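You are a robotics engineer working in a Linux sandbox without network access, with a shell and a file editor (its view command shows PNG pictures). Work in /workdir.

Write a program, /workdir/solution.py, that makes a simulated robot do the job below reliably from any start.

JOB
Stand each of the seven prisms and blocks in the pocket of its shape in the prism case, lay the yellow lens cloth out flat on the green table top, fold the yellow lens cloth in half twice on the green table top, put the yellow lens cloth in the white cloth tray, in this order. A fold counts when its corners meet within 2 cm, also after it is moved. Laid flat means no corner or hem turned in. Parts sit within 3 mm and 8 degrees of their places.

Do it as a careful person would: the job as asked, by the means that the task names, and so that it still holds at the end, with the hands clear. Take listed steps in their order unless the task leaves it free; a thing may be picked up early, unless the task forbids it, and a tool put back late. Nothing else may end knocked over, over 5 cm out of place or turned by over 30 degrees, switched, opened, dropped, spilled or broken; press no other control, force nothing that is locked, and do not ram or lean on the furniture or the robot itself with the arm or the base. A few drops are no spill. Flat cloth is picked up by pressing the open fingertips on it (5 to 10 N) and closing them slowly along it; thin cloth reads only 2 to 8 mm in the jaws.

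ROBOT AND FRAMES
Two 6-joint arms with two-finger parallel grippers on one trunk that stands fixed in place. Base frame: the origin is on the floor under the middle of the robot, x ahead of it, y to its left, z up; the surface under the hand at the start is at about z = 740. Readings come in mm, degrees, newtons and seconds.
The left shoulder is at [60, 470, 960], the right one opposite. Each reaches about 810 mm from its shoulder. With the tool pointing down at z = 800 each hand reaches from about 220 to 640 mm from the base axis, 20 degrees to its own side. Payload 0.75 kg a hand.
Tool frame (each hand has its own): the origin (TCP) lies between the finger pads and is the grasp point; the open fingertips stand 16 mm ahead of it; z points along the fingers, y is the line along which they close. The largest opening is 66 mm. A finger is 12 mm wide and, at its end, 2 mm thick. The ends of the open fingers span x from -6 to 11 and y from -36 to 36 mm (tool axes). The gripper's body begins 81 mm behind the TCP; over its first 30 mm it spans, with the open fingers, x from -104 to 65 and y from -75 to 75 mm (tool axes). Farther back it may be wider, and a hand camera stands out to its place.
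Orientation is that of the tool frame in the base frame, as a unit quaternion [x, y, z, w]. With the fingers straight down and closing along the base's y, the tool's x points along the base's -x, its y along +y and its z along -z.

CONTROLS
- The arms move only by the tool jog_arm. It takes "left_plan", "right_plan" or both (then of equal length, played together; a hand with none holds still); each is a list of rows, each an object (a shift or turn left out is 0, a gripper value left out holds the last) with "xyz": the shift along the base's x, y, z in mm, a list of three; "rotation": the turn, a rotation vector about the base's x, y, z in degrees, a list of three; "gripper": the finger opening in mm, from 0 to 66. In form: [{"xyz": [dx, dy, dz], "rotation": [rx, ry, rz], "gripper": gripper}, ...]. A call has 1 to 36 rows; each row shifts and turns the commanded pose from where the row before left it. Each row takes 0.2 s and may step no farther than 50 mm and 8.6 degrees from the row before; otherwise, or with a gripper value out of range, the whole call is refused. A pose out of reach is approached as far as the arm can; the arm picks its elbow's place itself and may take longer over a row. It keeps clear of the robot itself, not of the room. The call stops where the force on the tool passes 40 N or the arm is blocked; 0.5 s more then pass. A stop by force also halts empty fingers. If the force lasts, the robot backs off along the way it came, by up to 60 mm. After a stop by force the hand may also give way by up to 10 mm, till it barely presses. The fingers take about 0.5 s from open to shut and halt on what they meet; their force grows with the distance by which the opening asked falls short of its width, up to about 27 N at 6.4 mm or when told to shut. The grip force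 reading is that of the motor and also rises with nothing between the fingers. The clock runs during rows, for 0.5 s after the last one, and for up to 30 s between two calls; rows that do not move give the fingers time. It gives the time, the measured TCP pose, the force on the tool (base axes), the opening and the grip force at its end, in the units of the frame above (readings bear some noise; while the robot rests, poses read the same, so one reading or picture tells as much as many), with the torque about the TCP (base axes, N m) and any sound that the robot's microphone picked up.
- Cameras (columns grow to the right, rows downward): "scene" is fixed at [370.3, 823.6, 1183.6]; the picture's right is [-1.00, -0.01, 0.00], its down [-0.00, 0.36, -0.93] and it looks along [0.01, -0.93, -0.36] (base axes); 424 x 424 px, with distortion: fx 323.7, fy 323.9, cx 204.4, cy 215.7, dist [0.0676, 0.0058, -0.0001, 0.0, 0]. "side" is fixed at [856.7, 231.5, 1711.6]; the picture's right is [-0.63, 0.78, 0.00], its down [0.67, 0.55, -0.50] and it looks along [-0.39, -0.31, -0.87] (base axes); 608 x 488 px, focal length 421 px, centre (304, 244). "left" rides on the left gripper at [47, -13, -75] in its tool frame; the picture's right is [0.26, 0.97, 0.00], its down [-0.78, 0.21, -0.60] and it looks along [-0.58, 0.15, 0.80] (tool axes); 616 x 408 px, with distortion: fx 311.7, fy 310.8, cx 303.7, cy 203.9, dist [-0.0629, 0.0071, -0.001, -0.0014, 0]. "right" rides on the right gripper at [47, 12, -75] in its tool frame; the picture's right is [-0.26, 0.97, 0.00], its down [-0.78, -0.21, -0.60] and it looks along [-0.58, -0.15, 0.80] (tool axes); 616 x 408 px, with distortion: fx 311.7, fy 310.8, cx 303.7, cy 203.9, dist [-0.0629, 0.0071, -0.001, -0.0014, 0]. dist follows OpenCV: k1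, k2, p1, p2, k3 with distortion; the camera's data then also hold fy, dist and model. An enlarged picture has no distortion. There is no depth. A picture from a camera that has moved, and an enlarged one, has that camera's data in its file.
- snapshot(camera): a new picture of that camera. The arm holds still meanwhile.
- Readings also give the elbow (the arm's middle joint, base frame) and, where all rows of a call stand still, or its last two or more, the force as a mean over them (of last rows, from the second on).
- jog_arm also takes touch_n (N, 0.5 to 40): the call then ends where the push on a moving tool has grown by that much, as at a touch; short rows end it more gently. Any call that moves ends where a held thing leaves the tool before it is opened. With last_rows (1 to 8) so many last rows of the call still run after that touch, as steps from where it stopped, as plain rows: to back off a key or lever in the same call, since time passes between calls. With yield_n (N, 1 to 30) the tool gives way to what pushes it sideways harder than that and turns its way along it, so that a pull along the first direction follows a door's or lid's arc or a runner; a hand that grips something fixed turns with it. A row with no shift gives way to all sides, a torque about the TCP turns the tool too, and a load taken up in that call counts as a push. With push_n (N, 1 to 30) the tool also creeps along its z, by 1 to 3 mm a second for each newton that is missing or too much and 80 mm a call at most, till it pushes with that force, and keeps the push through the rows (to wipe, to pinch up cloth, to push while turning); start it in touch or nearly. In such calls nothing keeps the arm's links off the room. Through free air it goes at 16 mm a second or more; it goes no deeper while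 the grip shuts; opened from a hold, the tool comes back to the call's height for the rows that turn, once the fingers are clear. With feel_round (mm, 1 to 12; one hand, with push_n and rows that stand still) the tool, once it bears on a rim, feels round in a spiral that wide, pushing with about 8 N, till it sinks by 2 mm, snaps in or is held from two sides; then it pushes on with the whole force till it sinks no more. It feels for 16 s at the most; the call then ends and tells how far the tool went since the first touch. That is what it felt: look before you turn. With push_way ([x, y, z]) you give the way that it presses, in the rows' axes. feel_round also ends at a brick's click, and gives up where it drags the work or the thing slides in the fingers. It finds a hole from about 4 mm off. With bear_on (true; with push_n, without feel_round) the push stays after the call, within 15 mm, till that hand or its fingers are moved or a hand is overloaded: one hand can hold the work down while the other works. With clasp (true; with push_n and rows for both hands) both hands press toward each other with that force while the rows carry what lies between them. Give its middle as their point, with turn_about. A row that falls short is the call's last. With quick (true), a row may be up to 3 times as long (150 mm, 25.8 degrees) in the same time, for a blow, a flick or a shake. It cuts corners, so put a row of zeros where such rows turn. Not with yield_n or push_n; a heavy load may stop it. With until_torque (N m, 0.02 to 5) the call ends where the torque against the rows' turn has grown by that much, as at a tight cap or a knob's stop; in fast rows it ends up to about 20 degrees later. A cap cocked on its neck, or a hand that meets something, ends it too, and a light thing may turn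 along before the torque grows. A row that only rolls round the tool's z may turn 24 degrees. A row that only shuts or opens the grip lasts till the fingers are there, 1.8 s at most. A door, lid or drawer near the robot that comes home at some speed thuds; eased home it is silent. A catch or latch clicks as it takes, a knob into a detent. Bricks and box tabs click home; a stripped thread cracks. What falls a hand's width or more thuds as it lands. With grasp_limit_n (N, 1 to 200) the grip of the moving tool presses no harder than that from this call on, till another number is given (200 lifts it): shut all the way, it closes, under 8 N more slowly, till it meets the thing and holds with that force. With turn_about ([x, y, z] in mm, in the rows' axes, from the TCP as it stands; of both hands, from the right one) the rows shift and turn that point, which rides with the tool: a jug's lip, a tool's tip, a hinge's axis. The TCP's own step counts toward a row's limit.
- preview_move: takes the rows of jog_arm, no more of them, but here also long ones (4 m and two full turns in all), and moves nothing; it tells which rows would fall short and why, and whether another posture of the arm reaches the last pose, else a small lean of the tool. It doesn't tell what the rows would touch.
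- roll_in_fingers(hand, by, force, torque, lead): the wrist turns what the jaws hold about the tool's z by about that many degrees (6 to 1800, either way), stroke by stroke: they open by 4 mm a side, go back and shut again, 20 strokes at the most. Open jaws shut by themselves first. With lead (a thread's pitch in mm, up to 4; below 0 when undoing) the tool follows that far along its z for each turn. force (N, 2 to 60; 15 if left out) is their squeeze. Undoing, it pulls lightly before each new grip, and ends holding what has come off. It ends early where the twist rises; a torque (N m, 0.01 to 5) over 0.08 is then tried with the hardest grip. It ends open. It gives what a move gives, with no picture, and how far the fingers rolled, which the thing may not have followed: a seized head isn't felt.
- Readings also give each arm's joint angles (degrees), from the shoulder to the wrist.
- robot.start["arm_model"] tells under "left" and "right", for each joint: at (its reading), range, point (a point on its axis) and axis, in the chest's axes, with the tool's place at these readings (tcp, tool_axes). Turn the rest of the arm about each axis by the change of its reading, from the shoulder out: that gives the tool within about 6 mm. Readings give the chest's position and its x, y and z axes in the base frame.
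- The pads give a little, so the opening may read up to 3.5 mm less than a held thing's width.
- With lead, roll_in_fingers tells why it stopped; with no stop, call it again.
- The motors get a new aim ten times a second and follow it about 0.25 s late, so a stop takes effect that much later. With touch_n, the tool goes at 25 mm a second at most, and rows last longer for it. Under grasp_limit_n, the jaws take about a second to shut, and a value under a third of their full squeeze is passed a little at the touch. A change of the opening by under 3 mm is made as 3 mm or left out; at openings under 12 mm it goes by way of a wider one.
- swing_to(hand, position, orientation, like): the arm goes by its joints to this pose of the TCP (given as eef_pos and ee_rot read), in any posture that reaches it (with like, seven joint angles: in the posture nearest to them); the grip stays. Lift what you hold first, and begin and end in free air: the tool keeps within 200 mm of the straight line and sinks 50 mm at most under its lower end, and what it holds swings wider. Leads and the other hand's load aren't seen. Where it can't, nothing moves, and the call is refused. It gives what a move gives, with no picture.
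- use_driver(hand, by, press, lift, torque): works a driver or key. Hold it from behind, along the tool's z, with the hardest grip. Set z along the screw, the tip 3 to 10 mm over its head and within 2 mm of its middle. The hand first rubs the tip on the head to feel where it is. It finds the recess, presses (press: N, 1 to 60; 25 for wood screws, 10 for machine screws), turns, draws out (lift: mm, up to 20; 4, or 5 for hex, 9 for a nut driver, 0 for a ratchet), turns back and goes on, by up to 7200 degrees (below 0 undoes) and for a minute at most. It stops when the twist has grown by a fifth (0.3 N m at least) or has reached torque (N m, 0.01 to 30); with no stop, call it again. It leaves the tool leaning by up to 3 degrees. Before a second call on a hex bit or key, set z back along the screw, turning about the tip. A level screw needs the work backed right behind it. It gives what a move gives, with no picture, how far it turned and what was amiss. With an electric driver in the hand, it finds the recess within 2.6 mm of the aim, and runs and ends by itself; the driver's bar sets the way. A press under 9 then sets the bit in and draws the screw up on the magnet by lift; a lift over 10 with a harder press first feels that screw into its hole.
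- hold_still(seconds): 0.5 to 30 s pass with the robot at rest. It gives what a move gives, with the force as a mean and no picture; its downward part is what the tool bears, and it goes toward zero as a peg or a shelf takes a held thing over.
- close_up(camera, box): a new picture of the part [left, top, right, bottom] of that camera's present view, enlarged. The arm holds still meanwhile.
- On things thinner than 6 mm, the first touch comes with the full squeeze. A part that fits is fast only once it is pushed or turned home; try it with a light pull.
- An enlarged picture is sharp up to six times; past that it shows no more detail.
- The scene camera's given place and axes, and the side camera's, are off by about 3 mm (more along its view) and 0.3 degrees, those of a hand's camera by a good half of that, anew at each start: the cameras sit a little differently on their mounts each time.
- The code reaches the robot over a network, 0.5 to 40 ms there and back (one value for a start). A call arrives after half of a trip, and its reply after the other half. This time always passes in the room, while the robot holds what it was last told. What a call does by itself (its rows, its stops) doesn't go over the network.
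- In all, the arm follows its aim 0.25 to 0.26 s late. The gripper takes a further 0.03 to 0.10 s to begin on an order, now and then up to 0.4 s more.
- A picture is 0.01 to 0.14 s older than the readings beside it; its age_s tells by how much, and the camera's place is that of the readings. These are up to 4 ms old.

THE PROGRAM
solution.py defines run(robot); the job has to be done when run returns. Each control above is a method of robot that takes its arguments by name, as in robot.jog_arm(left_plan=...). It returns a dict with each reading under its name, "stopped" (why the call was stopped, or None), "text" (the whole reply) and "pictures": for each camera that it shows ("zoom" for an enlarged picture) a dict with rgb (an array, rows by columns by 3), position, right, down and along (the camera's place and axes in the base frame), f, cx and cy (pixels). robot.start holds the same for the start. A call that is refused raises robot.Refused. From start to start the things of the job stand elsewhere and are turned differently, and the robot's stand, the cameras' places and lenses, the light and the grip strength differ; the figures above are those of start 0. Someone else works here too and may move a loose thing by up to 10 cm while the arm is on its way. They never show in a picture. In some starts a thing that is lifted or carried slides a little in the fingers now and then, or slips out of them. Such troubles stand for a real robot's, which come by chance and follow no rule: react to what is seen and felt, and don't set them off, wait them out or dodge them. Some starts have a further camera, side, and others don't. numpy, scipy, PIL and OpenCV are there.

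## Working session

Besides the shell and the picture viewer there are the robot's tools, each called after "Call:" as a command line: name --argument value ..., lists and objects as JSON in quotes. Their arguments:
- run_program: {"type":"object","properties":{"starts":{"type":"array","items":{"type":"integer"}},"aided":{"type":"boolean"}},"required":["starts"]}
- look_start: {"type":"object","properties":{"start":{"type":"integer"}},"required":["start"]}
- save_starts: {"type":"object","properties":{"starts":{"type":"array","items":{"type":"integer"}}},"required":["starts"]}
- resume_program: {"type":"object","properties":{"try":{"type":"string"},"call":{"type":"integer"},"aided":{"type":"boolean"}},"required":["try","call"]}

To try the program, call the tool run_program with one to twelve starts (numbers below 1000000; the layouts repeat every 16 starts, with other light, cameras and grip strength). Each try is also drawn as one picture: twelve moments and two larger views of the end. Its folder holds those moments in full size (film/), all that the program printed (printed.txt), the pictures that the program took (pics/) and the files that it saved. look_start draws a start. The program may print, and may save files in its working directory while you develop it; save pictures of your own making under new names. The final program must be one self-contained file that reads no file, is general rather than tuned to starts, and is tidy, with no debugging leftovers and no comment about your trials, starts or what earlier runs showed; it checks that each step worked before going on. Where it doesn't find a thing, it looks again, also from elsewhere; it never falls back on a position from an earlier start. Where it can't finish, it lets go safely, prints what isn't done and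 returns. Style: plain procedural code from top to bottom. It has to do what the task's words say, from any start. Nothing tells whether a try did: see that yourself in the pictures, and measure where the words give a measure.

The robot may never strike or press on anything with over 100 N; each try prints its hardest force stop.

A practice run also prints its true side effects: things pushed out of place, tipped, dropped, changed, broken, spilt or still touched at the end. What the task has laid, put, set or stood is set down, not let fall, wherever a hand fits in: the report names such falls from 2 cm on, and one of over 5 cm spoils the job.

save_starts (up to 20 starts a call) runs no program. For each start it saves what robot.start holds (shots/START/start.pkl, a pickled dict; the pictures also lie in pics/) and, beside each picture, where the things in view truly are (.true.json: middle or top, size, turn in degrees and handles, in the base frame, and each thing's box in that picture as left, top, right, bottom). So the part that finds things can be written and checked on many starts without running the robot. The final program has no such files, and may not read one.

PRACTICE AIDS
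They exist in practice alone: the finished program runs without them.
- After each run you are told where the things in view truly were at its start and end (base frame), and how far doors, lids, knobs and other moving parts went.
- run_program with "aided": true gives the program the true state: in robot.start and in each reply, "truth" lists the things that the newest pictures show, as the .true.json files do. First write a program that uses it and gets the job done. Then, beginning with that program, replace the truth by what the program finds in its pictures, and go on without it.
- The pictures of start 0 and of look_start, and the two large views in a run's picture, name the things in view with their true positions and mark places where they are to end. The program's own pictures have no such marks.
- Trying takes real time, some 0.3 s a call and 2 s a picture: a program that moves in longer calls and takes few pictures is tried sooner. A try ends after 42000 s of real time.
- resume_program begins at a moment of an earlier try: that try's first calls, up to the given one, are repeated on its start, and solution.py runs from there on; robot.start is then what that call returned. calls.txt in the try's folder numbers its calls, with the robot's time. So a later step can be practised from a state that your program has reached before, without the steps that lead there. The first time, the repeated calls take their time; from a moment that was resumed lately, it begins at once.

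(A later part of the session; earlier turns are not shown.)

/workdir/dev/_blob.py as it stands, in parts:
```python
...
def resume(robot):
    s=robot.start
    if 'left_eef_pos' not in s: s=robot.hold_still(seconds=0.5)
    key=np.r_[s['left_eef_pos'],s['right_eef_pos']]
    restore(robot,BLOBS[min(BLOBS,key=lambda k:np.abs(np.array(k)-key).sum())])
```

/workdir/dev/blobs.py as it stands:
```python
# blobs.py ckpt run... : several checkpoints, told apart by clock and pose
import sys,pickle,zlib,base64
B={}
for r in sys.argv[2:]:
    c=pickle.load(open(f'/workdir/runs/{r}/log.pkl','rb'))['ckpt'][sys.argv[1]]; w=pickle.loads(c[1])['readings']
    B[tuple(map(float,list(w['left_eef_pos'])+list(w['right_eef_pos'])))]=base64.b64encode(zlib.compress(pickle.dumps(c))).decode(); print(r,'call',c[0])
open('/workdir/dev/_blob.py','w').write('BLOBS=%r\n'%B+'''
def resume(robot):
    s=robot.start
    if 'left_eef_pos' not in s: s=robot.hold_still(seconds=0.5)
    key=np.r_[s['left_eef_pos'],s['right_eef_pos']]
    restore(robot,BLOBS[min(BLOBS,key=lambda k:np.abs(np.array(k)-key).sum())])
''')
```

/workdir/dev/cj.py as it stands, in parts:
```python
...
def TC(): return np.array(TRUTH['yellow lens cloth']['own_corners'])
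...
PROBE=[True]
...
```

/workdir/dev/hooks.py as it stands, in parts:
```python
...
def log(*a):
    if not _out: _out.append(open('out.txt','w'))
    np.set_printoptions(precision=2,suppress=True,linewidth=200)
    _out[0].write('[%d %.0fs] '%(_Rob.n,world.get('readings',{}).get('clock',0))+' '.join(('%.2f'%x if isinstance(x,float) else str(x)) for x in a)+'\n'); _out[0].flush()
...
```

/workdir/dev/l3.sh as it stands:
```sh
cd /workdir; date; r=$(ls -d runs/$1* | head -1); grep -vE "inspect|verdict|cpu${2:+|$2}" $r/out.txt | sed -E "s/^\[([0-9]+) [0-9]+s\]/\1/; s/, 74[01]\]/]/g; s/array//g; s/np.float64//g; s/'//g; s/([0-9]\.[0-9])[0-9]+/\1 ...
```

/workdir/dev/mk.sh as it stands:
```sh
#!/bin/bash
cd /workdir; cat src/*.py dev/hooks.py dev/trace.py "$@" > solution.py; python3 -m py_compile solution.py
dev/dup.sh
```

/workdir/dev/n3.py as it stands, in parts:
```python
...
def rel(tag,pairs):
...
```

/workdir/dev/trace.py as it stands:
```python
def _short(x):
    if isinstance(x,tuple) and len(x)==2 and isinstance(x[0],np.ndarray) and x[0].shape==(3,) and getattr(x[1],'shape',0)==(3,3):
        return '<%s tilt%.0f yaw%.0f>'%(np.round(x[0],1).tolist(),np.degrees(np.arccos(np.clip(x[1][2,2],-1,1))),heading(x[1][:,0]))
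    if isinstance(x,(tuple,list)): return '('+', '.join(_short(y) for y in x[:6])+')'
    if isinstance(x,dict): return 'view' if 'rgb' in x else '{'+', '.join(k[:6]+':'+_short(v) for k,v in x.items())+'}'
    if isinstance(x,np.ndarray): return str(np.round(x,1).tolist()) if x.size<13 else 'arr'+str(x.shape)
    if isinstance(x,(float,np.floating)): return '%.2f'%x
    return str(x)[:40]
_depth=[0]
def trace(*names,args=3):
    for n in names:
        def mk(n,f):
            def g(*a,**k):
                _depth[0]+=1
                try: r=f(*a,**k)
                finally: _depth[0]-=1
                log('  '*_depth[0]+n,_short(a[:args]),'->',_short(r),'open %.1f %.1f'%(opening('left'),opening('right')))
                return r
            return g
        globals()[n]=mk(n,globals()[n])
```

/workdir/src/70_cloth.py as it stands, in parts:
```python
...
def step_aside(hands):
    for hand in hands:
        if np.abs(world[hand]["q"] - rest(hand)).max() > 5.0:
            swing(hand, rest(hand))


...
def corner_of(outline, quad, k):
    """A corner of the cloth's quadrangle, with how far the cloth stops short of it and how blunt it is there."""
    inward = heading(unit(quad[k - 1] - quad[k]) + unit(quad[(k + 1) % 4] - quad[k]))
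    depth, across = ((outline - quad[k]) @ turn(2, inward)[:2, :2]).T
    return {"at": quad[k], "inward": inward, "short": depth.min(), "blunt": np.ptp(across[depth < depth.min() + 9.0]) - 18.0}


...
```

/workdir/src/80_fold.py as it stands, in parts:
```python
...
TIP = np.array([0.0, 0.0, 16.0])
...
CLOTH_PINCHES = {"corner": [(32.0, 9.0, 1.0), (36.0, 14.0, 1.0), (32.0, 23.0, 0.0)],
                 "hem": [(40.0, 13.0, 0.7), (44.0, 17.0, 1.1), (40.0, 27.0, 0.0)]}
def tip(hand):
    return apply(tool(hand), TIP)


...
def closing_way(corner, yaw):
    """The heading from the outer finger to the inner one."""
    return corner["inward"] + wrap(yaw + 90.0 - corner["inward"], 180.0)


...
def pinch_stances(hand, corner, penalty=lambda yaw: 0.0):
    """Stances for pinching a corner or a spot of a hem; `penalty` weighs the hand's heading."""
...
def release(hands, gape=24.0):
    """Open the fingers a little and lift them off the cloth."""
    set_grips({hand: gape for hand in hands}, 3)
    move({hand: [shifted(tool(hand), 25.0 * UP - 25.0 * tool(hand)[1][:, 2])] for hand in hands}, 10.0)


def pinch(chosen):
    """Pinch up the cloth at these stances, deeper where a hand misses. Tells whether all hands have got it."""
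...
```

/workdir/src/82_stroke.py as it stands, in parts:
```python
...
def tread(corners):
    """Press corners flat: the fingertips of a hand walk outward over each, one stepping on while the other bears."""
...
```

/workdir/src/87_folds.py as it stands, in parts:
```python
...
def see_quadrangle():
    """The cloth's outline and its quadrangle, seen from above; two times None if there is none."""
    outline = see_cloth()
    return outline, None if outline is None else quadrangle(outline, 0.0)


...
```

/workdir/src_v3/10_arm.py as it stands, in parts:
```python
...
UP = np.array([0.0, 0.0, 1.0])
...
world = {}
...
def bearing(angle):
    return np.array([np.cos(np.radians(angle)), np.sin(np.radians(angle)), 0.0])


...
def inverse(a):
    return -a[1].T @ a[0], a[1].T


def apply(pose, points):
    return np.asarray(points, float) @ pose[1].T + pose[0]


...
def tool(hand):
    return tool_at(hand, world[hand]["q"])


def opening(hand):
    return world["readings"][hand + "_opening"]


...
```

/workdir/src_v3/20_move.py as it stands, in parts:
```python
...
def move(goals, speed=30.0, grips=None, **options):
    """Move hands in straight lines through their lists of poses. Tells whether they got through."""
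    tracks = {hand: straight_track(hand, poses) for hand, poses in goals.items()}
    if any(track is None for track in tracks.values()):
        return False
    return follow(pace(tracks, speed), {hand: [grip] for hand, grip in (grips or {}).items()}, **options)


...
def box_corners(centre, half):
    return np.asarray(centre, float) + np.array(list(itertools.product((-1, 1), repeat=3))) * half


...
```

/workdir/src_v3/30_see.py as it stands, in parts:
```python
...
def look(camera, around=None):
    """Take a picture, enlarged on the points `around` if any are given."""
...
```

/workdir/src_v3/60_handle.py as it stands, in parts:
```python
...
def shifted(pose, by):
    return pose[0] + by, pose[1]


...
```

```bash
cd /workdir && dev/l3.sh 099 "SEE|probe" | head -60; cat dev/fl.py
```

```text
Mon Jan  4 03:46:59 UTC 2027
196 STATE 0.9 t9 | d10 z 1 s 0 b 0 | d 3 z 1 s 3 b-1 | d 4 z 1 s 5 b 5 | d 5 z 6 s 1 b 0 [289 295 290 281] [429 -2] 0
206 STATE 0.9 t8 | d 9 z 1 s 2 b 5 | d 2 z 1 s 3 b 3 | d 4 z 1 s 6 b 4 | d 3 z 5 s 2 b 1 [285 297 294 287] [403 -33] 1
206 MEASURES [285. 297. 294. 287.] 5
206 RES brought max 418 []
206 CHECKPOINT brought290 206
209 STATE 0.9 t8 | d 8 z 1 s 0 b 0 | d 1 z 1 s 3 b 3 | d 4 z 1 s 5 b 3 | d 4 z 5 s 2 b 1 [285 297 293 285] [403 -33] 1
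209 fold {l: (-133,15,(30,0.0),3,[29.0,59.0,58.0,36.0,59.0,-28.0],461),r: (138,15,(30,0.0),8,[21.0,60.0,56.0,39.0,68.0,-36.0],484)} {left: 12,right: 12}
209 REL quad |l on 3:-6 +6 z0 |r on 2:-1 +4 z4
212 REL seen |l on 3:-2 +3 z0 |r on 2:-3 -2 z4
220 PINCH l corner 9 off 0 lean 15 ang 90 r 409 k0 d1 z0 open 1.6 touch [25. -1.] pin [24. -4.]
220 PINCH r corner 9 off 0 lean 15 ang 90 r 357 k1 d1 z0 open 1.7 touch [26. 3.] pin [29. 4.]
220 pinch () -> True open 1.6 1.7
234 REL landed |l 0:+21 -5 z15 on 3:+7 -6 z0 |r 1:+23 -6 z8 on 2:-5 -8 z5
239 REL let go |l 0:-4 +8 z9 on 3:+0 -7 z0 |r 1:+7 -5 z9 on 2:-6 -7 z1
239 tread {left: (-43,15),right: (48,15)}
249 REL trod |l 0:-8 +16 z2 on 3:+4 -3 z0 |r 1:-13 -9 z1 on 2:-11 -10 z0
252 MEASURES [149. 294. 143. 295.] 6
252 RES fold1 max 292 [2/1: -1 +3 -1,3/0: -22 +4 -2]
252 CHECKPOINT strip 252
265 MEASURES [296. 150. 295. 144.] 6
265 RES brought max 296 [2/1: -3 -1 -1,3/0: -8 -21 -1]
265 CHECKPOINT brought145 265
268 fold {l: (-140,40,(30,0.0),24,[35.0,63.0,59.0,59.0,37.0,-47.0],449),r: (130,15,(30,0.0),2,[25.0,58.0,59.0,40.0,59.0,-27.0],472)} {left: 3,right: 12}
268 REL quad |l on 1:+0 +4 z1 2:+3 +3 z0 |r on
271 REL seen |l on 1:-2 +0 z1 2:+1 -1 z0 |r on
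278 PINCH l corner 9 off 0 lean 40 ang 90 r 477 k0 d5 z1 open 1.8 touch [29. -5.] pin [32. -5.]
278 PINCH r corner 9 off 0 lean 15 ang 90 r 416 k3 d127 z0 open 2.1 touch [28. 3.] pin [31. 5.]
278 pinch () -> True open 1.8 2.1
292 REL landed |l 0:+30 -2 z2 3:+91 -43 z6 on 1:-3 -8 z2 2:+0 -9 z0 |r on
297 REL let go |l 0:-5 +2 z16 3:+72 -45 z7 on 1:-27 -11 z2 2:-25 -12 z0 |r on
297 tread {left: (-50,30),right: (256,-30)}
306 REL trod |l 0:-14 -1 z11 3:+79 -45 z7 on 1:-20 -10 z2 2:-19 -12 z0 |r on
309 MEASURES [142. 146. 148. 148.] 5
309 RES fold2 max 105 [1/0: -1 +10 -9,2/0: -3 +11 -11,2/1: -2 +1 -2]
309 CHECKPOINT packet 309
309 FAILED None
# fl.py run cols width [crop y0 y1 fractions]: film frames
exec(open('/workdir/dev/off.py').read())
import os; os.path.exists("/workdir/v/a.png") and os.remove("/workdir/v/a.png")
L=load(sys.argv[1]); ims=[]; a,b=(float(sys.argv[4]),float(sys.argv[5])) if len(sys.argv)>5 else (0,1)
for v in L['views']:
    if str(v['tag']).startswith('film:') and (len(sys.argv)<7 or int(sys.argv[6])<=v['n']<=int(sys.argv[7])):
        d=dec(v); im=d['rgb']; im=np.ascontiguousarray((im*170/np.percentile(im,85)).clip(0,255).astype(np.uint8))
        for k,p in enumerate(v['truth']['yellow lens cloth']['own_corners']):
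            u=project(d,np.array(p,float))
            if np.abs(u).max()<3000: cv2.circle(im,(int(u[0]),int(u[1])),2,(255,0,0),-1)
        im=np.ascontiguousarray(im[int(a*len(im)):int(b*len(im))]); cv2.putText(im,'%d %s'%(v['n'],v['tag'][5:]),(3,20),0,.7,(255,0,255),2); ims.append(im)
show(ims,int(sys.argv[2]),int(sys.argv[3]))
```

```bash
cd /workdir && python3 dev/fl.py 099_start35 3 480 0 1 220 250 && cp v/a.png v/b.png && python3 dev/fl.py 099_start35 3 480 0 1 278 310
```

```text
(no output)
```

View /workdir/v/b.png

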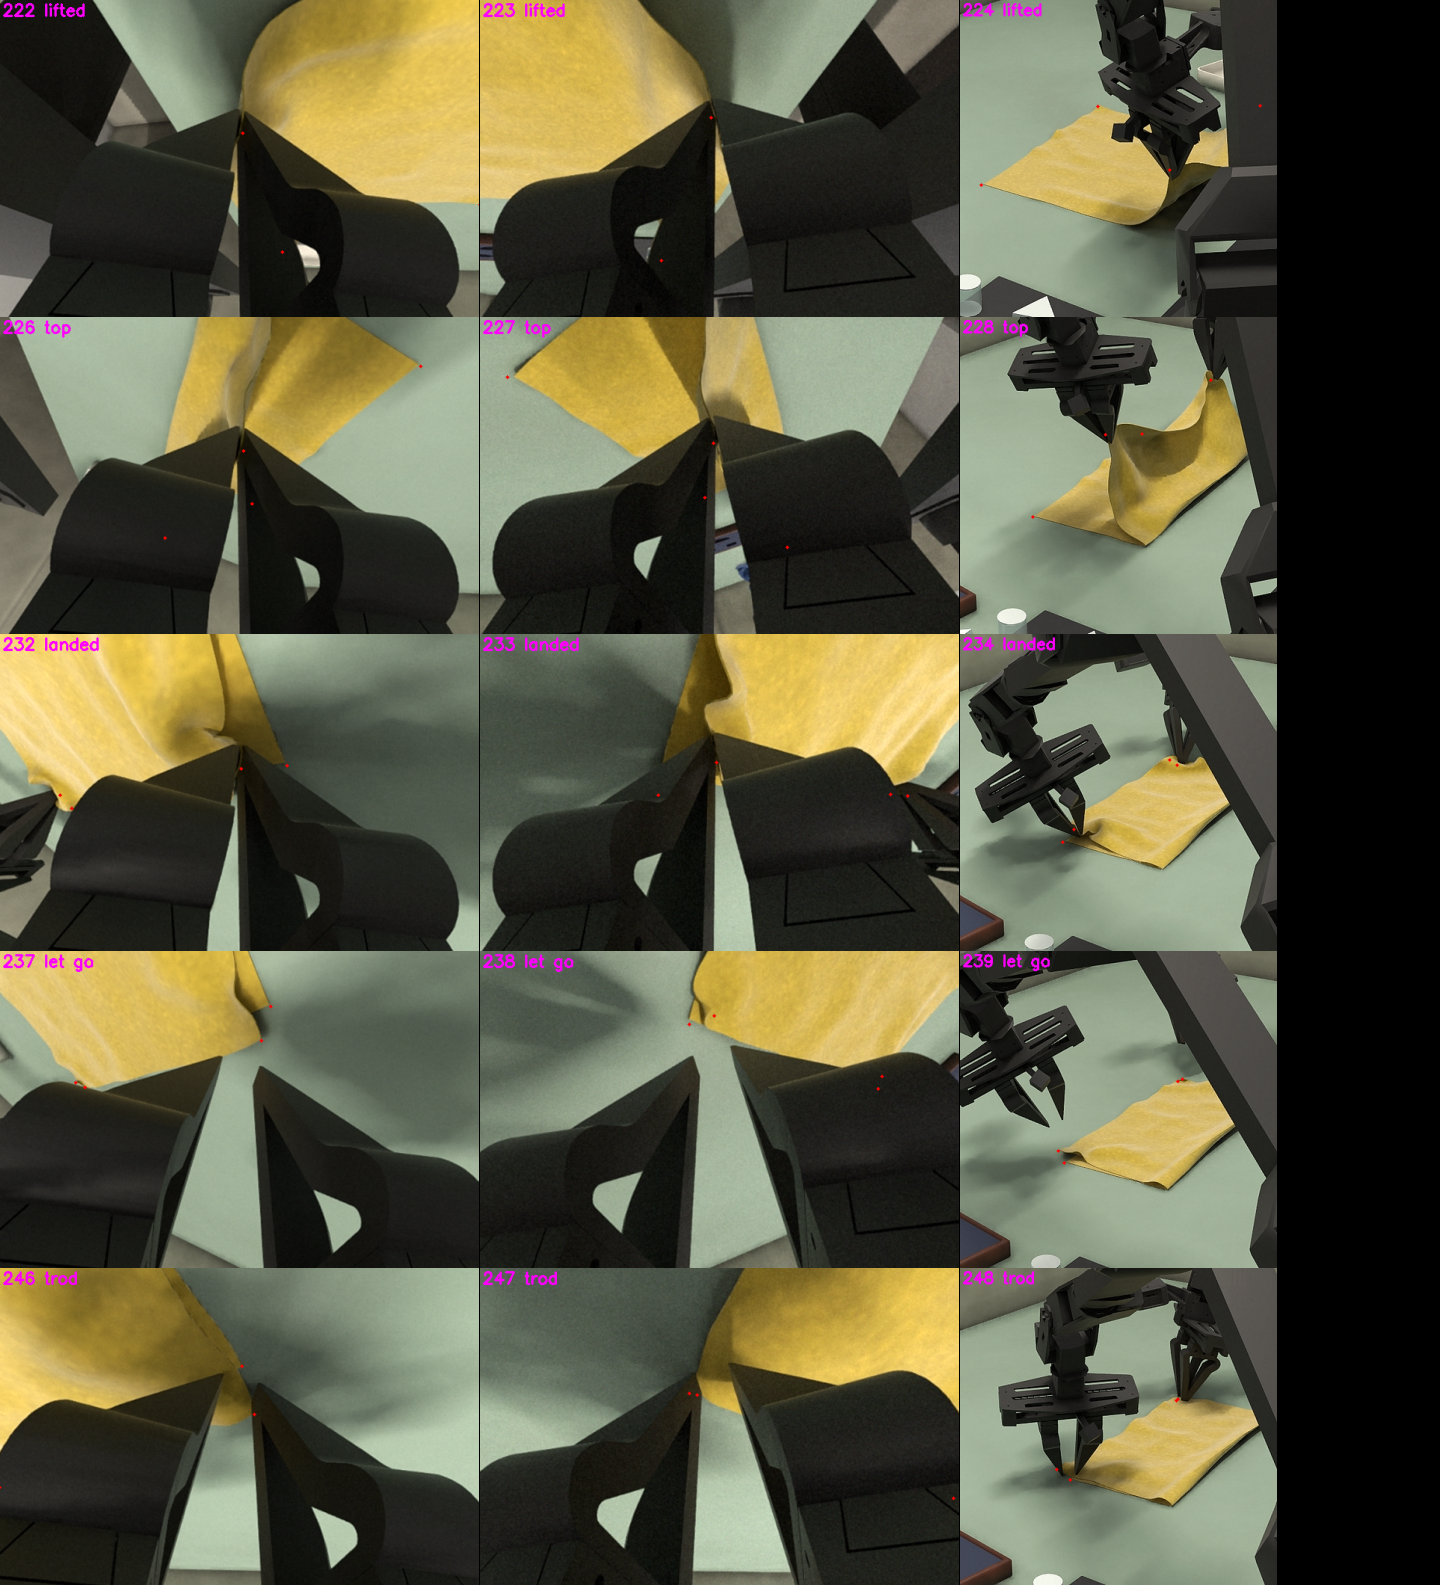

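View /workdir/v/a.png

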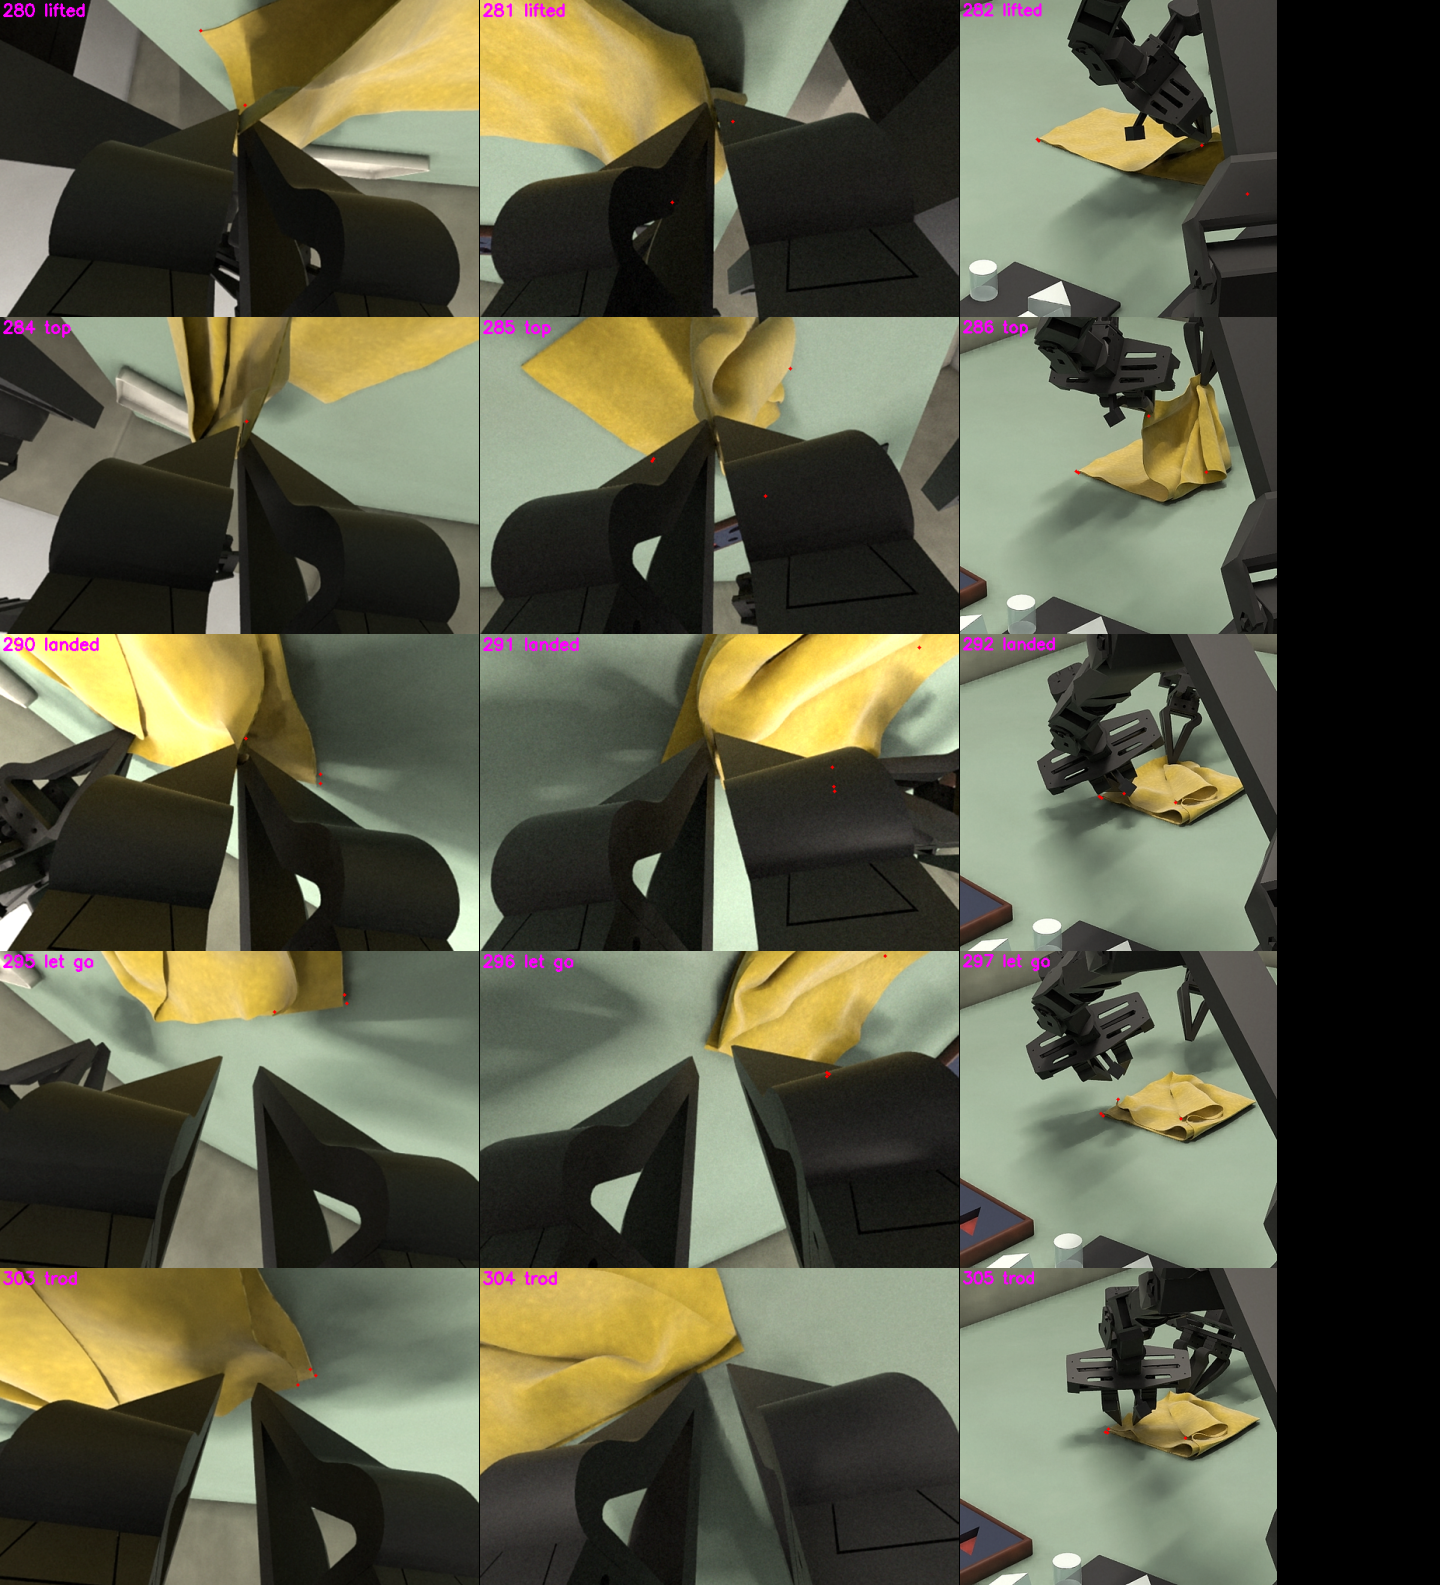

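```bash
cd /workdir && python3 dev/blobs.py brought145 099_start35 && cat > dev/e78.py <<'EOF'
def intool(tag,h,ks):
    world['tag']='film:'+tag; look('scene',box_corners(tip(h),[45,45,35])); look(h,box_corners(tip(h),[22,22,22])); world['tag']=None
    T=TC(); log('   ',tag,'open',opening(h),[(k,(apply(inverse(tool(h)),T[k])-TIP).round().astype(int).tolist(),int(T[k,2]-741)) for k in ks])
def main(robot):
    resume(robot); PROBE[0]=False; h='left'
    for k,var in ((1,(46.,16.,1.)),(0,(46.,16.,1.)),(1,(60.,23.,1.)),(0,(60.,23.,1.)),(1,(46.,16.,0.)),(0,(32.,9.,1.))):
        CLOTH_PINCHES['corner']=[var]*3
        outline,quad=see_quadrangle(); c=dict(corner_of(outline,quad,k),angle=90.); T=TC(); ks=[i for i in range(4) if np.linalg.norm(T[i,:2]-c['at'])<70]
        P={h:(ks,[],c)}; log('VAR',k,var); rel('before',P); step_aside(['right'])
        w=pinch_stances(h,c,lambda yaw: 0.5*abs(closing_way(c,yaw)-c['inward']))[0]
        if not pinch({h:w}): continue
        intool('shut',h,ks); p=tool(h); move({h:[shifted(p,45*UP+15*bearing(c['inward']))]},10.); intool('up',h,ks)
        move({h:[shifted(p,5*UP)]},10.); release([h]); look(h); rel('let go',P)
        tread({h:c,'right':dict(c,at=np.array([900.,500]))}); look(h); rel('trod',P)
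EOF
dev/mk.sh dev/_blob.py dev/n3.py dev/cj.py dev/e78.py
```

```text
099_start35 call 265
```

Call:
resume_program --try "099_start35" --call 265 --aided true

```text
start 35: the program ran to its end; ended at 757 s after 165 calls; force stops 0; side effects: optics tray was pushed out of place; picture: runs/100_start35/film.png
truly, at the start (base frame, mm): prism case middle [593.0, 361.0, 749.0], turned 171.0 degrees; triangular prism middle [308.0, 332.0, 761.0], turned -164.0 degrees; half round block middle [307.0, 475.0, 761.0], turned -98.0 degrees; right angle prism middle [384.0, 513.0, 761.0], turned -52.0 degrees; oblong block middle [303.0, 395.0, 761.0], turned -10.0 degrees; round rod lens middle [385.0, 339.0, 761.0], turned 2.0 degrees; splitter cube middle [365.0, 428.0, 761.0], turned -70.0 degrees; trapezoid prism middle [410.0, 398.0, 757.0], turned -96.0 degrees; yellow lens cloth middle [576.0, -271.0, 758.0], its own corners [[520.0, -188.0, 741.0], [578.0, -225.0, 741.0], [642.0, -384.0, 741.0], [526.0, -318.0, 741.0]], 24% lying open; green table top top [635.0, 350.0, 740.0], turned -90.0 degrees; white cloth tray inside top [384.0, -163.0, 743.0], turned -104.0 degrees; white cloth tray middle [384.0, -163.0, 752.0], turned -104.0 degrees; black pad middle [335.0, 400.0, 743.0], turned -90.0 degrees
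truly, at the end (base frame, mm): prism case middle [593.0, 361.0, 749.0], turned 171.0 degrees; triangular prism middle [308.0, 332.0, 761.0], turned -164.0 degrees; half round block middle [307.0, 475.0, 761.0], turned -98.0 degrees; right angle prism middle [384.0, 513.0, 761.0], turned -52.0 degrees; oblong block middle [303.0, 395.0, 761.0], turned -10.0 degrees; round rod lens middle [385.0, 339.0, 761.0], turned 2.0 degrees; splitter cube middle [365.0, 428.0, 761.0], turned -70.0 degrees; trapezoid prism middle [410.0, 398.0, 757.0], turned -96.0 degrees; yellow lens cloth middle [435.0, -31.0, 742.0], its own corners [[309.0, 38.0, 741.0], [586.0, 19.0, 741.0], [583.0, 23.0, 741.0], [293.0, 36.0, 741.0]], 51% lying open; green table top top [635.0, 350.0, 740.0], turned -90.0 degrees; white cloth tray inside top [363.0, -423.0, 743.0], turned -105.0 degrees; white cloth tray middle [363.0, -423.0, 752.0], turned -105.0 degrees; black pad middle [335.0, 400.0, 743.0], turned -90.0 degrees
```

```bash
cd /workdir && dev/l3.sh 100 "SEE|probe|tread|pinch" | head -60; python3 dev/fl.py 100_start35 6 260 0 1
```

```text
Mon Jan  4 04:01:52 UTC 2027
268 VAR 1 (46.0,16.0,1.0)
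268 REL before |l 0:+6 +4 z1 3:+17 -16 z0 on
276 PINCH l corner 16 off 0 lean 15 ang 90 r 475 k0 d1 z1 open 2.0 touch [42. -3.] pin [40. -5.]
278 shut open 2.0 [(0,[5,0,-10],12),(3,[-8,-28,4],0)]
281 up open 2.0 [(0,[4,0,-9],52),(3,[-5,-53,43],0)]
285 REL let go |l 0:+7 +6 z1 3:+14 -15 z0 on
293 REL trod |l 0:+3 +7 z0 3:+17 -16 z0 on
296 VAR 0 (46.0,16.0,1.0)
296 REL before |l 1:+2 +5 z1 2:+4 +4 z0 on
303 PINCH l corner 16 off 0 lean 30 ang 90 r 667 k2 d0 z0 open 2.3 touch [37. 7.] pin [30. 14.]
305 shut open 2.3 [(1,[-4,0,-6],14),(2,[-2,1,0],8)]
308 up open 2.1 [(1,[-4,1,-6],43),(2,[-2,1,1],36)]
312 REL let go |l 1:+5 +14 z0 2:+11 +14 z7 on
320 REL trod |l 1:-11 +16 z0 2:-7 +15 z3 on
323 VAR 1 (60.0,23.0,1.0)
323 REL before |l 0:+7 +7 z0 3:+23 -15 z0 on
331 PINCH l corner 23 off 0 lean 15 ang 90 r 473 k0 d2 z0 open 2.2 touch [55. -2.] pin [58. -1.]
333 shut open 2.2 [(0,[-17,-3,-23],30),(3,[-5,-28,2],0)]
336 up open 2.1 [(0,[-17,-2,-24],69),(3,[-11,-23,14],30)]
340 REL let go |l 0:+21 +3 z0 3:+20 -13 z0 on
348 REL trod |l 0:+14 +10 z0 3:+20 -20 z0 on
351 VAR 0 (60.0,23.0,1.0)
351 REL before |l 1:+7 +2 z0 2:+10 +5 z2 on
358 PINCH l corner 23 off 0 lean 30 ang 90 r 672 k2 d1 z2 open 2.1 touch [52. 5.] pin [44. 11.]
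360 shut open 2.1 [(1,[1,0,-2],8),(2,[-6,1,2],8)]
363 up open 2.0 [(1,[1,1,-3],41),(2,[-6,0,2],41)]
367 REL let go |l 1:+27 +8 z2 2:+17 +14 z10 on
375 REL trod |l 1:-3 +24 z0 2:-2 +16 z0 on
378 VAR 1 (46.0,16.0,0.0)
378 REL before |l 0:+14 +10 z0 3:+25 -15 z0 on
386 PINCH l corner 16 off 0 lean 15 ang 90 r 479 k0 d2 z0 open 2.0 touch [40. -1.] pin [39. -3.]
388 shut open 2.0 [(0,[4,1,4],-1),(3,[-16,-24,8],0)]
391 up open 2.0 [(0,[4,0,4],39),(3,[-9,-44,48],0)]
395 REL let go |l 0:+53 +11 z2 3:+22 -14 z0 on
403 REL trod |l 0:+32 -1 z0 3:+22 -15 z0 on
406 VAR 0 (32.0,9.0,1.0)
406 REL before |l 1:+8 +8 z0 2:+8 +1 z0 on
413 PINCH l corner 9 off 0 lean 30 ang 90 r 679 k2 d0 z0 open 2.0 touch [26. 7.] pin [21. 13.]
415 shut open 2.0 [(1,[4,1,2],3),(2,[8,1,2],1)]
418 up open 2.0 [(1,[4,1,3],35),(2,[8,0,1],34)]
422 REL let go |l 1:+10 +8 z1 2:+3 +3 z0 on
430 REL trod |l 1:-5 +12 z0 2:-5 +7 z0 on
```

View /workdir/v/a.png

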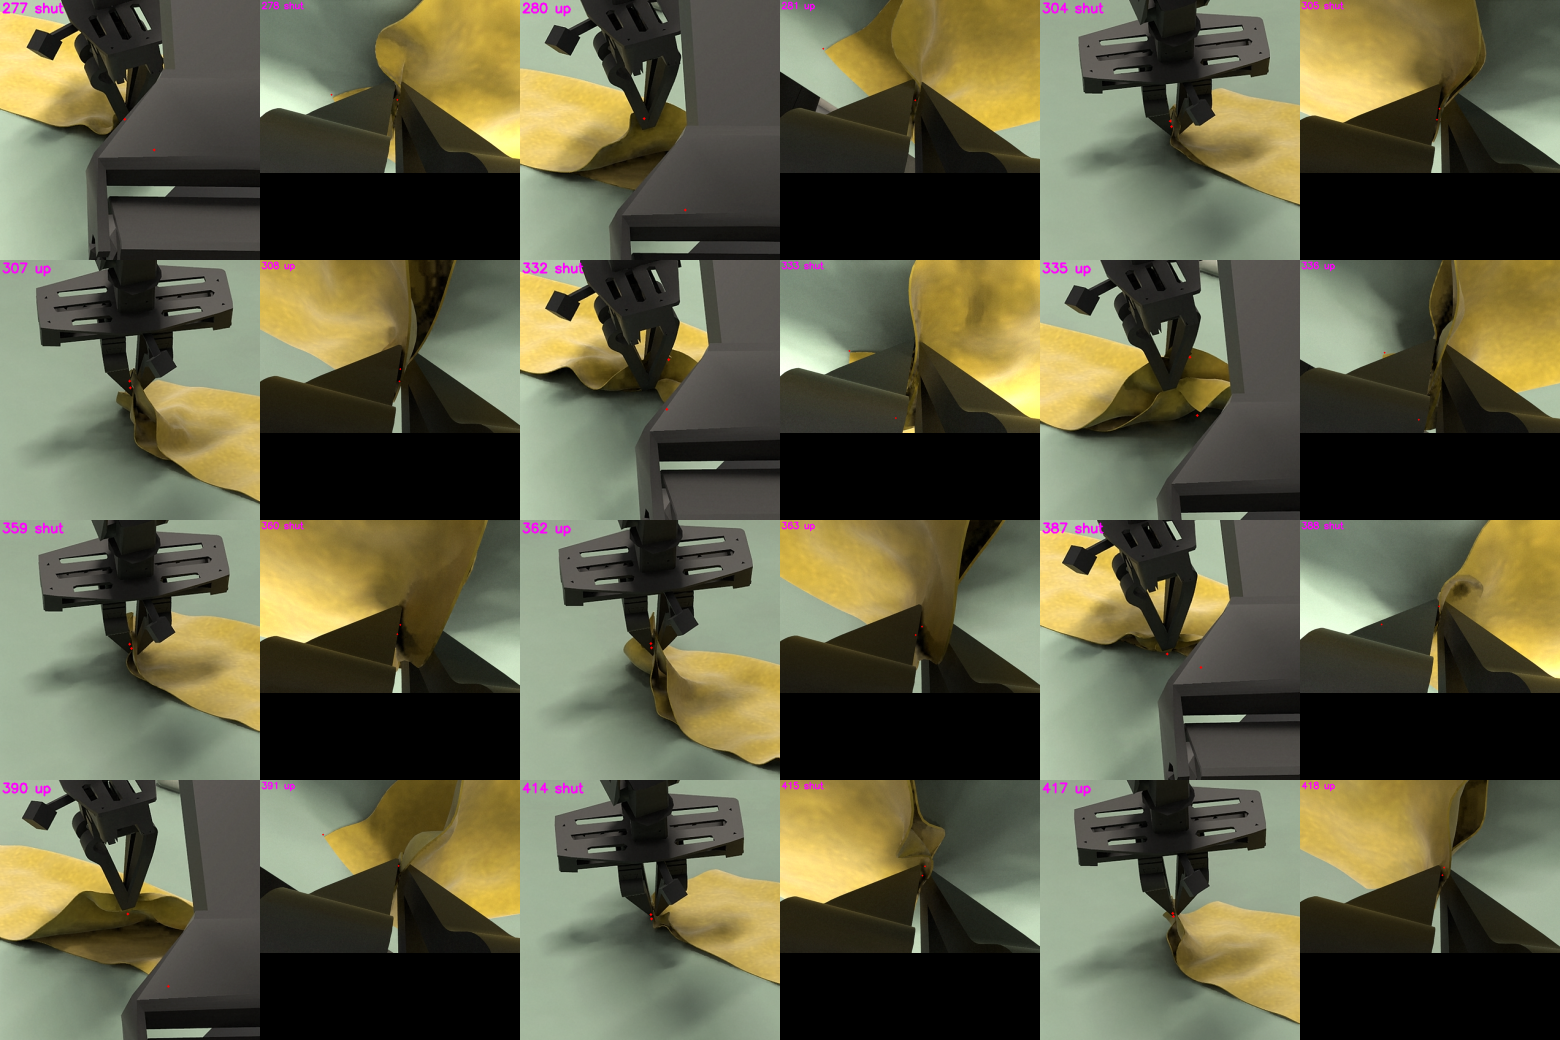

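```bash
cd /workdir && cat > dev/e78.py <<'EOF'
def intool(tag,h,ks):
    world['tag']='film:'+tag; look(h,box_corners(tip(h),[32,32,32])); world['tag']=None
    T=TC(); log('   ',tag,'open',opening(h),[(k,(apply(inverse(tool(h)),T[k])-TIP).round().astype(int).tolist(),int(T[k,2]-741)) for k in ks])
def main(robot):
    resume(robot); PROBE[0]=False; h='left'
    for k,var in ((1,(46.,16.,1.8)),(1,(46.,16.,2.4)),(1,(40.,13.,2.0)),(1,(46.,16.,3.2)),(0,(40.,13.,2.0)),(0,(40.,13.,2.8))):
        CLOTH_PINCHES['corner']=[var]*3
        outline,quad=see_quadrangle(); c=dict(corner_of(outline,quad,k),angle=90.); T=TC(); ks=[i for i in range(4) if np.linalg.norm(T[i,:2]-c['at'])<70]
        P={h:(ks,[],c)}; log('VAR',k,var); rel('before',P); step_aside(['right'])
        w=pinch_stances(h,c,lambda yaw: 0.5*abs(closing_way(c,yaw)-c['inward']))[0]
        if not pinch({h:w}): continue
        intool('shut',h,ks); p=tool(h); move({h:[shifted(p,45*UP+15*bearing(c['inward']))]},10.); intool('up',h,ks)
        move({h:[shifted(p,5*UP)]},10.); release([h]); look(h); rel('let go',P)
        tread({h:c,'right':dict(c,at=np.array([900.,500]))}); look(h); rel('trod',P)
EOF
dev/mk.sh dev/_blob.py dev/n3.py dev/cj.py dev/e78.py
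```

```text
(no output)
```

Call:
resume_program --try "099_start35" --call 265 --aided true

```text
start 35: the program ran to its end; ended at 757 s after 153 calls; force stops 0; side effects: optics tray was pushed out of place; picture: runs/101_start35/film.png
truly, at the start (base frame, mm): prism case middle [593.0, 361.0, 749.0], turned 171.0 degrees; triangular prism middle [308.0, 332.0, 761.0], turned -164.0 degrees; half round block middle [307.0, 475.0, 761.0], turned -98.0 degrees; right angle prism middle [384.0, 513.0, 761.0], turned -52.0 degrees; oblong block middle [303.0, 395.0, 761.0], turned -10.0 degrees; round rod lens middle [385.0, 339.0, 761.0], turned 2.0 degrees; splitter cube middle [365.0, 428.0, 761.0], turned -70.0 degrees; trapezoid prism middle [410.0, 398.0, 757.0], turned -96.0 degrees; yellow lens cloth middle [576.0, -271.0, 758.0], its own corners [[520.0, -188.0, 741.0], [578.0, -225.0, 741.0], [642.0, -384.0, 741.0], [526.0, -318.0, 741.0]], 24% lying open; green table top top [635.0, 350.0, 740.0], turned -90.0 degrees; white cloth tray inside top [384.0, -163.0, 743.0], turned -104.0 degrees; white cloth tray middle [384.0, -163.0, 752.0], turned -104.0 degrees; black pad middle [335.0, 400.0, 743.0], turned -90.0 degrees
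truly, at the end (base frame, mm): prism case middle [593.0, 361.0, 749.0], turned 171.0 degrees; triangular prism middle [308.0, 332.0, 761.0], turned -164.0 degrees; half round block middle [307.0, 475.0, 761.0], turned -98.0 degrees; right angle prism middle [384.0, 513.0, 761.0], turned -52.0 degrees; oblong block middle [303.0, 395.0, 761.0], turned -10.0 degrees; round rod lens middle [385.0, 339.0, 761.0], turned 2.0 degrees; splitter cube middle [365.0, 428.0, 761.0], turned -70.0 degrees; trapezoid prism middle [410.0, 398.0, 757.0], turned -96.0 degrees; yellow lens cloth middle [427.0, -51.0, 742.0], its own corners [[295.0, 22.0, 741.0], [571.0, 18.0, 741.0], [566.0, 20.0, 741.0], [277.0, -1.0, 741.0]], 50% lying open; green table top top [635.0, 350.0, 740.0], turned -90.0 degrees; white cloth tray inside top [363.0, -423.0, 743.0], turned -105.0 degrees; white cloth tray middle [363.0, -423.0, 752.0], turned -105.0 degrees; black pad middle [335.0, 400.0, 743.0], turned -90.0 degrees
```

```bash
cd /workdir && dev/l3.sh 101 "SEE|probe|tread|pinch" | head -60; python3 dev/fl.py 101_start35 4 340 0 1
```

```text
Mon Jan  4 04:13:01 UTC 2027
268 VAR 1 (46.0,16.0,1.8)
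268 REL before |l 0:+7 +4 z1 3:+18 -16 z0 on
276 PINCH l corner 16 off 0 lean 15 ang 90 r 474 k0 d1 z1 open 2.0 touch [40. -3.] pin [40. -3.]
277 shut open 2.0 [(0,[6,-1,-7],9),(3,[-6,-27,1],0)]
279 up open 1.8 [(0,[6,0,-7],48),(3,[-2,-53,38],0)]
283 REL let go |l 0:+11 +9 z0 3:+16 -10 z0 on
291 REL trod |l 0:+5 +9 z0 3:+17 -12 z0 on
294 VAR 1 (46.0,16.0,2.4)
294 REL before |l 0:+5 +11 z0 3:+17 -11 z0 on
302 PINCH l corner 16 off 0 lean 15 ang 90 r 471 k0 d0 z0 open 1.8 touch [43. -2.] pin [46. -2.]
303 shut open 1.8 [(0,[4,0,2],0),(3,[-15,-23,3],0)]
305 up open 1.8 [(0,[4,0,2],39),(3,[-15,-47,39],0)]
309 REL let go |l 0:+34 +10 z0 3:+24 -15 z0 on
316 REL trod |l 0:+19 +5 z0 3:+29 -18 z0 on
319 VAR 1 (40.0,13.0,2.0)
319 REL before |l 0:+8 +13 z0 3:+17 -10 z0 on
327 PINCH l corner 13 off 0 lean 15 ang 90 r 488 k0 d3 z0 open 2.0 touch [33. -2.] pin [39. -3.]
328 shut open 2.0 [(0,[7,0,0],2),(3,[-14,-26,3],0)]
330 up open 2.0 [(0,[7,0,-1],40),(3,[-11,-45,39],0)]
334 REL let go |l 0:+19 +14 z0 3:+14 -11 z0 on
342 REL trod |l 0:+7 +5 z0 3:+21 -15 z0 on
345 VAR 1 (46.0,16.0,3.2)
345 REL before |l 0:+2 +9 z0 3:+16 -11 z0 on
352 PINCH l corner 16 off 0 lean 15 ang 90 r 490 k0 d3 z0 open 2.2 touch [40. -3.] pin [40. -1.]
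353 shut open 2.2 [(0,[5,0,1],0),(3,[-18,-25,2],0)]
355 up open 2.1 [(0,[5,0,2],41),(3,[-15,-53,38],0)]
359 REL let go |l 0:+42 +18 z0 3:+20 -16 z0 on
367 REL trod |l 0:+27 +12 z0 3:+26 -19 z0 on
370 VAR 0 (40.0,13.0,2.0)
370 REL before |l 1:+3 +5 z1 2:+5 +4 z0 on
378 PINCH l corner 13 off 0 lean 30 ang 90 r 667 k2 d0 z0 open 2.1 touch [34. 6.] pin [28. 10.]
379 shut open 2.1 [(1,[5,0,-1],5),(2,[8,1,-1],3)]
381 up open 2.1 [(1,[5,1,0],45),(2,[8,1,0],43)]
385 REL let go |l 1:+11 +7 z2 2:+4 +8 z0 on
393 REL trod |l 1:-2 +11 z0 2:-4 +7 z0 on
396 VAR 0 (40.0,13.0,2.8)
396 REL before |l 1:+2 +6 z0 2:+1 +2 z0 on
403 PINCH l corner 13 off 0 lean 30 ang 90 r 668 k2 d3 z0 open 2.0 touch [33. 7.] pin [30. 13.]
404 shut open 2.0 [(1,[5,1,2],2),(2,[7,1,3],0)]
406 up open 2.0 [(1,[4,1,4],33),(2,[7,0,3],32)]
410 REL let go |l 1:+13 +11 z0 2:+11 +7 z0 on
418 REL trod |l 1:-3 +14 z0 2:-1 +8 z0 on
```

View /workdir/v/a.png

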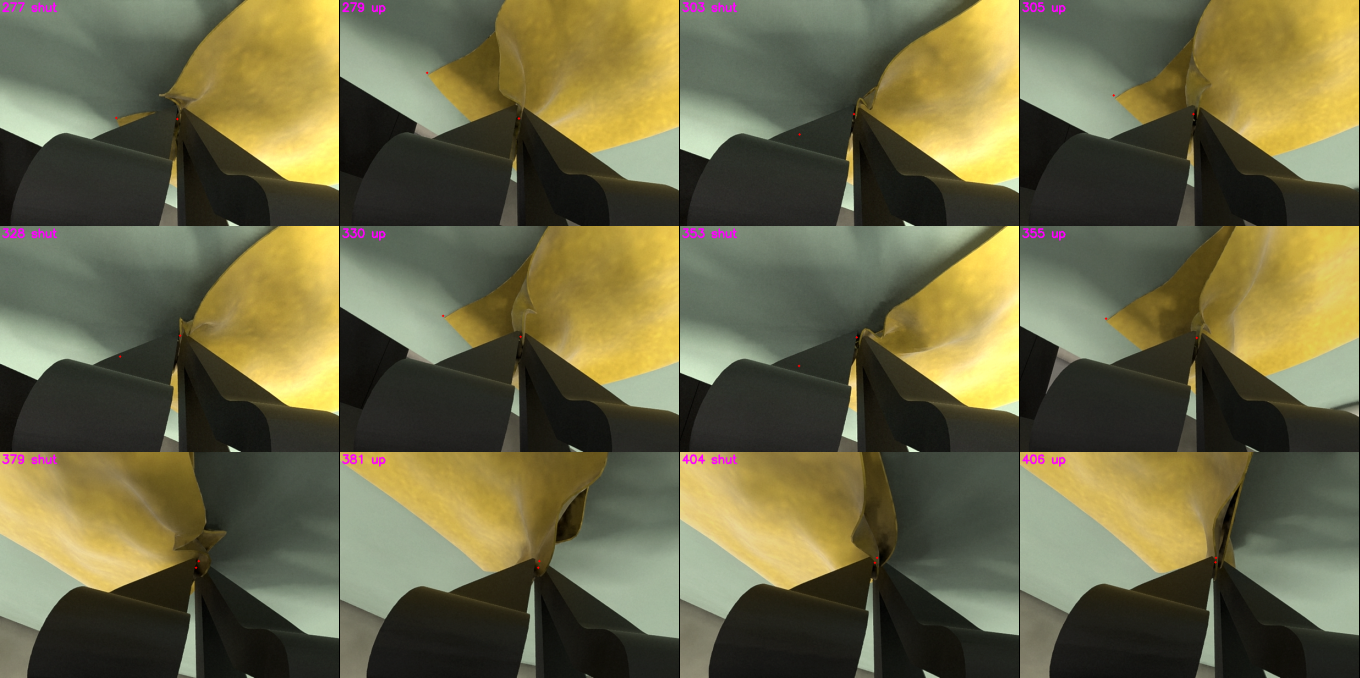

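```bash
cd /workdir && dev/l3.sh 099 "SEE" | grep probe | cut -c1-150; sed -n 1,133p src/30_see.py | grep -A14 -E "^def (look|finger_mask|share_seen|project|sample|grid_on)"
```

```text
202 probe slid [[254,113|269,-178|558,-174,746|546,115]] {}
224 probe lifted [[303,100,819|308,-158,807|554,-172,746|540,118]] {l: ([298,92,809],1.6),r: ([306,-159,808],1.6)}
228 probe top [[443,102,860|452,-156,851|562,-173,746|534,115]] {l: ([441,93,853],1.4),r: ([449,-158,849],1.7)}
234 probe landed [[523,102,756|540,-156,749|562,-173,746|532,112]] {l: ([524,94,748],1.4),r: ([536,-157,747],1.7)}
239 probe let go [[550,111,750|551,-167,750|562,-174,742|536,118]] {l: ([549,120,793],15.7),r: ([564,-183,792],15.7)}
248 probe trod [[560,105,745|568,-176|568,-172|537,110]] {l: ([546,103,745],14.4),r: ([558,-168],14.0)}
261 probe slid [[274,47,742|563,12,742|560,12|266,26]] {}
282 probe lifted [[315,24,802|557,11,742|554,11|267,-7]] {l: ([309,17,809],1.8),r: ([294,-86,809],2.1)}
286 probe top [[452,8,841|557,11,742|554,11|391,-30,770]] {l: ([452,1,850],1.7),r: ([441,-100,850],2.1)}
292 probe landed [[535,-6,743|556,20,743|553,19|462,-13,747]] {l: ([542,-10,751],1.7),r: ([529,-106,748],2.2)}
297 probe let go [[564,13,757|573,38,743|570,37|475,1,748]] {l: ([569,14,794],15.6),r: ([551,-135,793],16.2)}
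305 probe trod [[574,19,742|572,27|569,26|470,-5,748]] {l: ([562,-3,749],14.0),r: ([547,-124,739],12.3)}
def project(view, points):
    local = (np.asarray(points, float) - view["pose"][0]) @ view["pose"][1]
    return local[..., :2] / np.maximum(local[..., 2:], 1e-3) * view["focal"] + view["centre"]


def on_plane(view, pixels, z):
    """Where the rays through these pixels meet the height z."""
    flat = (np.asarray(pixels, float) - view["centre"]) / view["focal"]
    rays = np.concatenate([flat, np.ones_like(flat[..., :1])], axis=-1) @ view["pose"][1].T
    return view["pose"][0] + rays * (z - view["pose"][0][2]) / np.minimum(rays[..., 2:], -1e-3)


def inside(view, pixels, border=0.0):
    height, width = view["rgb"].shape[:2]
    return np.all((pixels >= border) & (pixels <= np.array([width, height]) - 1 - border), axis=-1)
--
def sample(image, pixels):
    """Values of an image at a two-dimensional array of pixels; zero outside."""
    pixels = np.clip(pixels, -1e4, 1e4).astype(np.float32)
    return cv2.remap(image.astype(np.float32, copy=False), pixels[..., 0], pixels[..., 1], cv2.INTER_LINEAR)


def bare_view(camera):
    """What a camera would see now, without taking the picture."""
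    view = dict(world["lenses"][camera])
    if camera in HANDS:
        view["pose"] = compose(tool(camera), camera_mount(camera))
    return view


def look(camera, around=None):
    """Take a picture, enlarged on the points `around` if any are given."""
    whole, box = bare_view(camera), None
    if around is not None:
        size, pixels = np.array(whole["rgb"].shape[1::-1]), project(whole, around)
        low, high = np.clip(pixels.min(axis=0), 0, size), np.clip(pixels.max(axis=0), 0, size)
        half = size * max(((high - low) / size).max(), 1 / 6) / 2
        middle = np.clip((low + high) / 2, half, size - half)
        if half[0] < 0.42 * size[0]:
            box = [int(round(v)) for v in np.r_[middle - half, middle + half]]
    if box is None:
        view = as_view(world["robot"].snapshot(camera=camera)["pictures"][camera])
    else:
        view = as_view(world["robot"].close_up(camera=camera, box=box)["pictures"]["zoom"])
    view["camera"] = camera
--
def grid_on(low, high, step, z):
    """Points on a level plane: rows run along y, columns along x."""
    x, y = np.meshgrid(np.arange(low[0], high[0], step), np.arange(low[1], high[1], step))
    return np.stack([x, y, np.full_like(x, z)], axis=-1)


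def edge_normals(view, points, tangents):
    """Pixels of points on edges, and the edges' normals in the picture."""
    pixels = project(view, points)
    along = unit(project(view, points + 0.1 * tangents) - pixels)
    return pixels, np.c_[-along[:, 1], along[:, 0]]


def edge_slopes(view, points, normals, pivot):
    """How far points move along their normals, in pixels, for a shift (mm) and turn (degrees) about `pivot`."""
```

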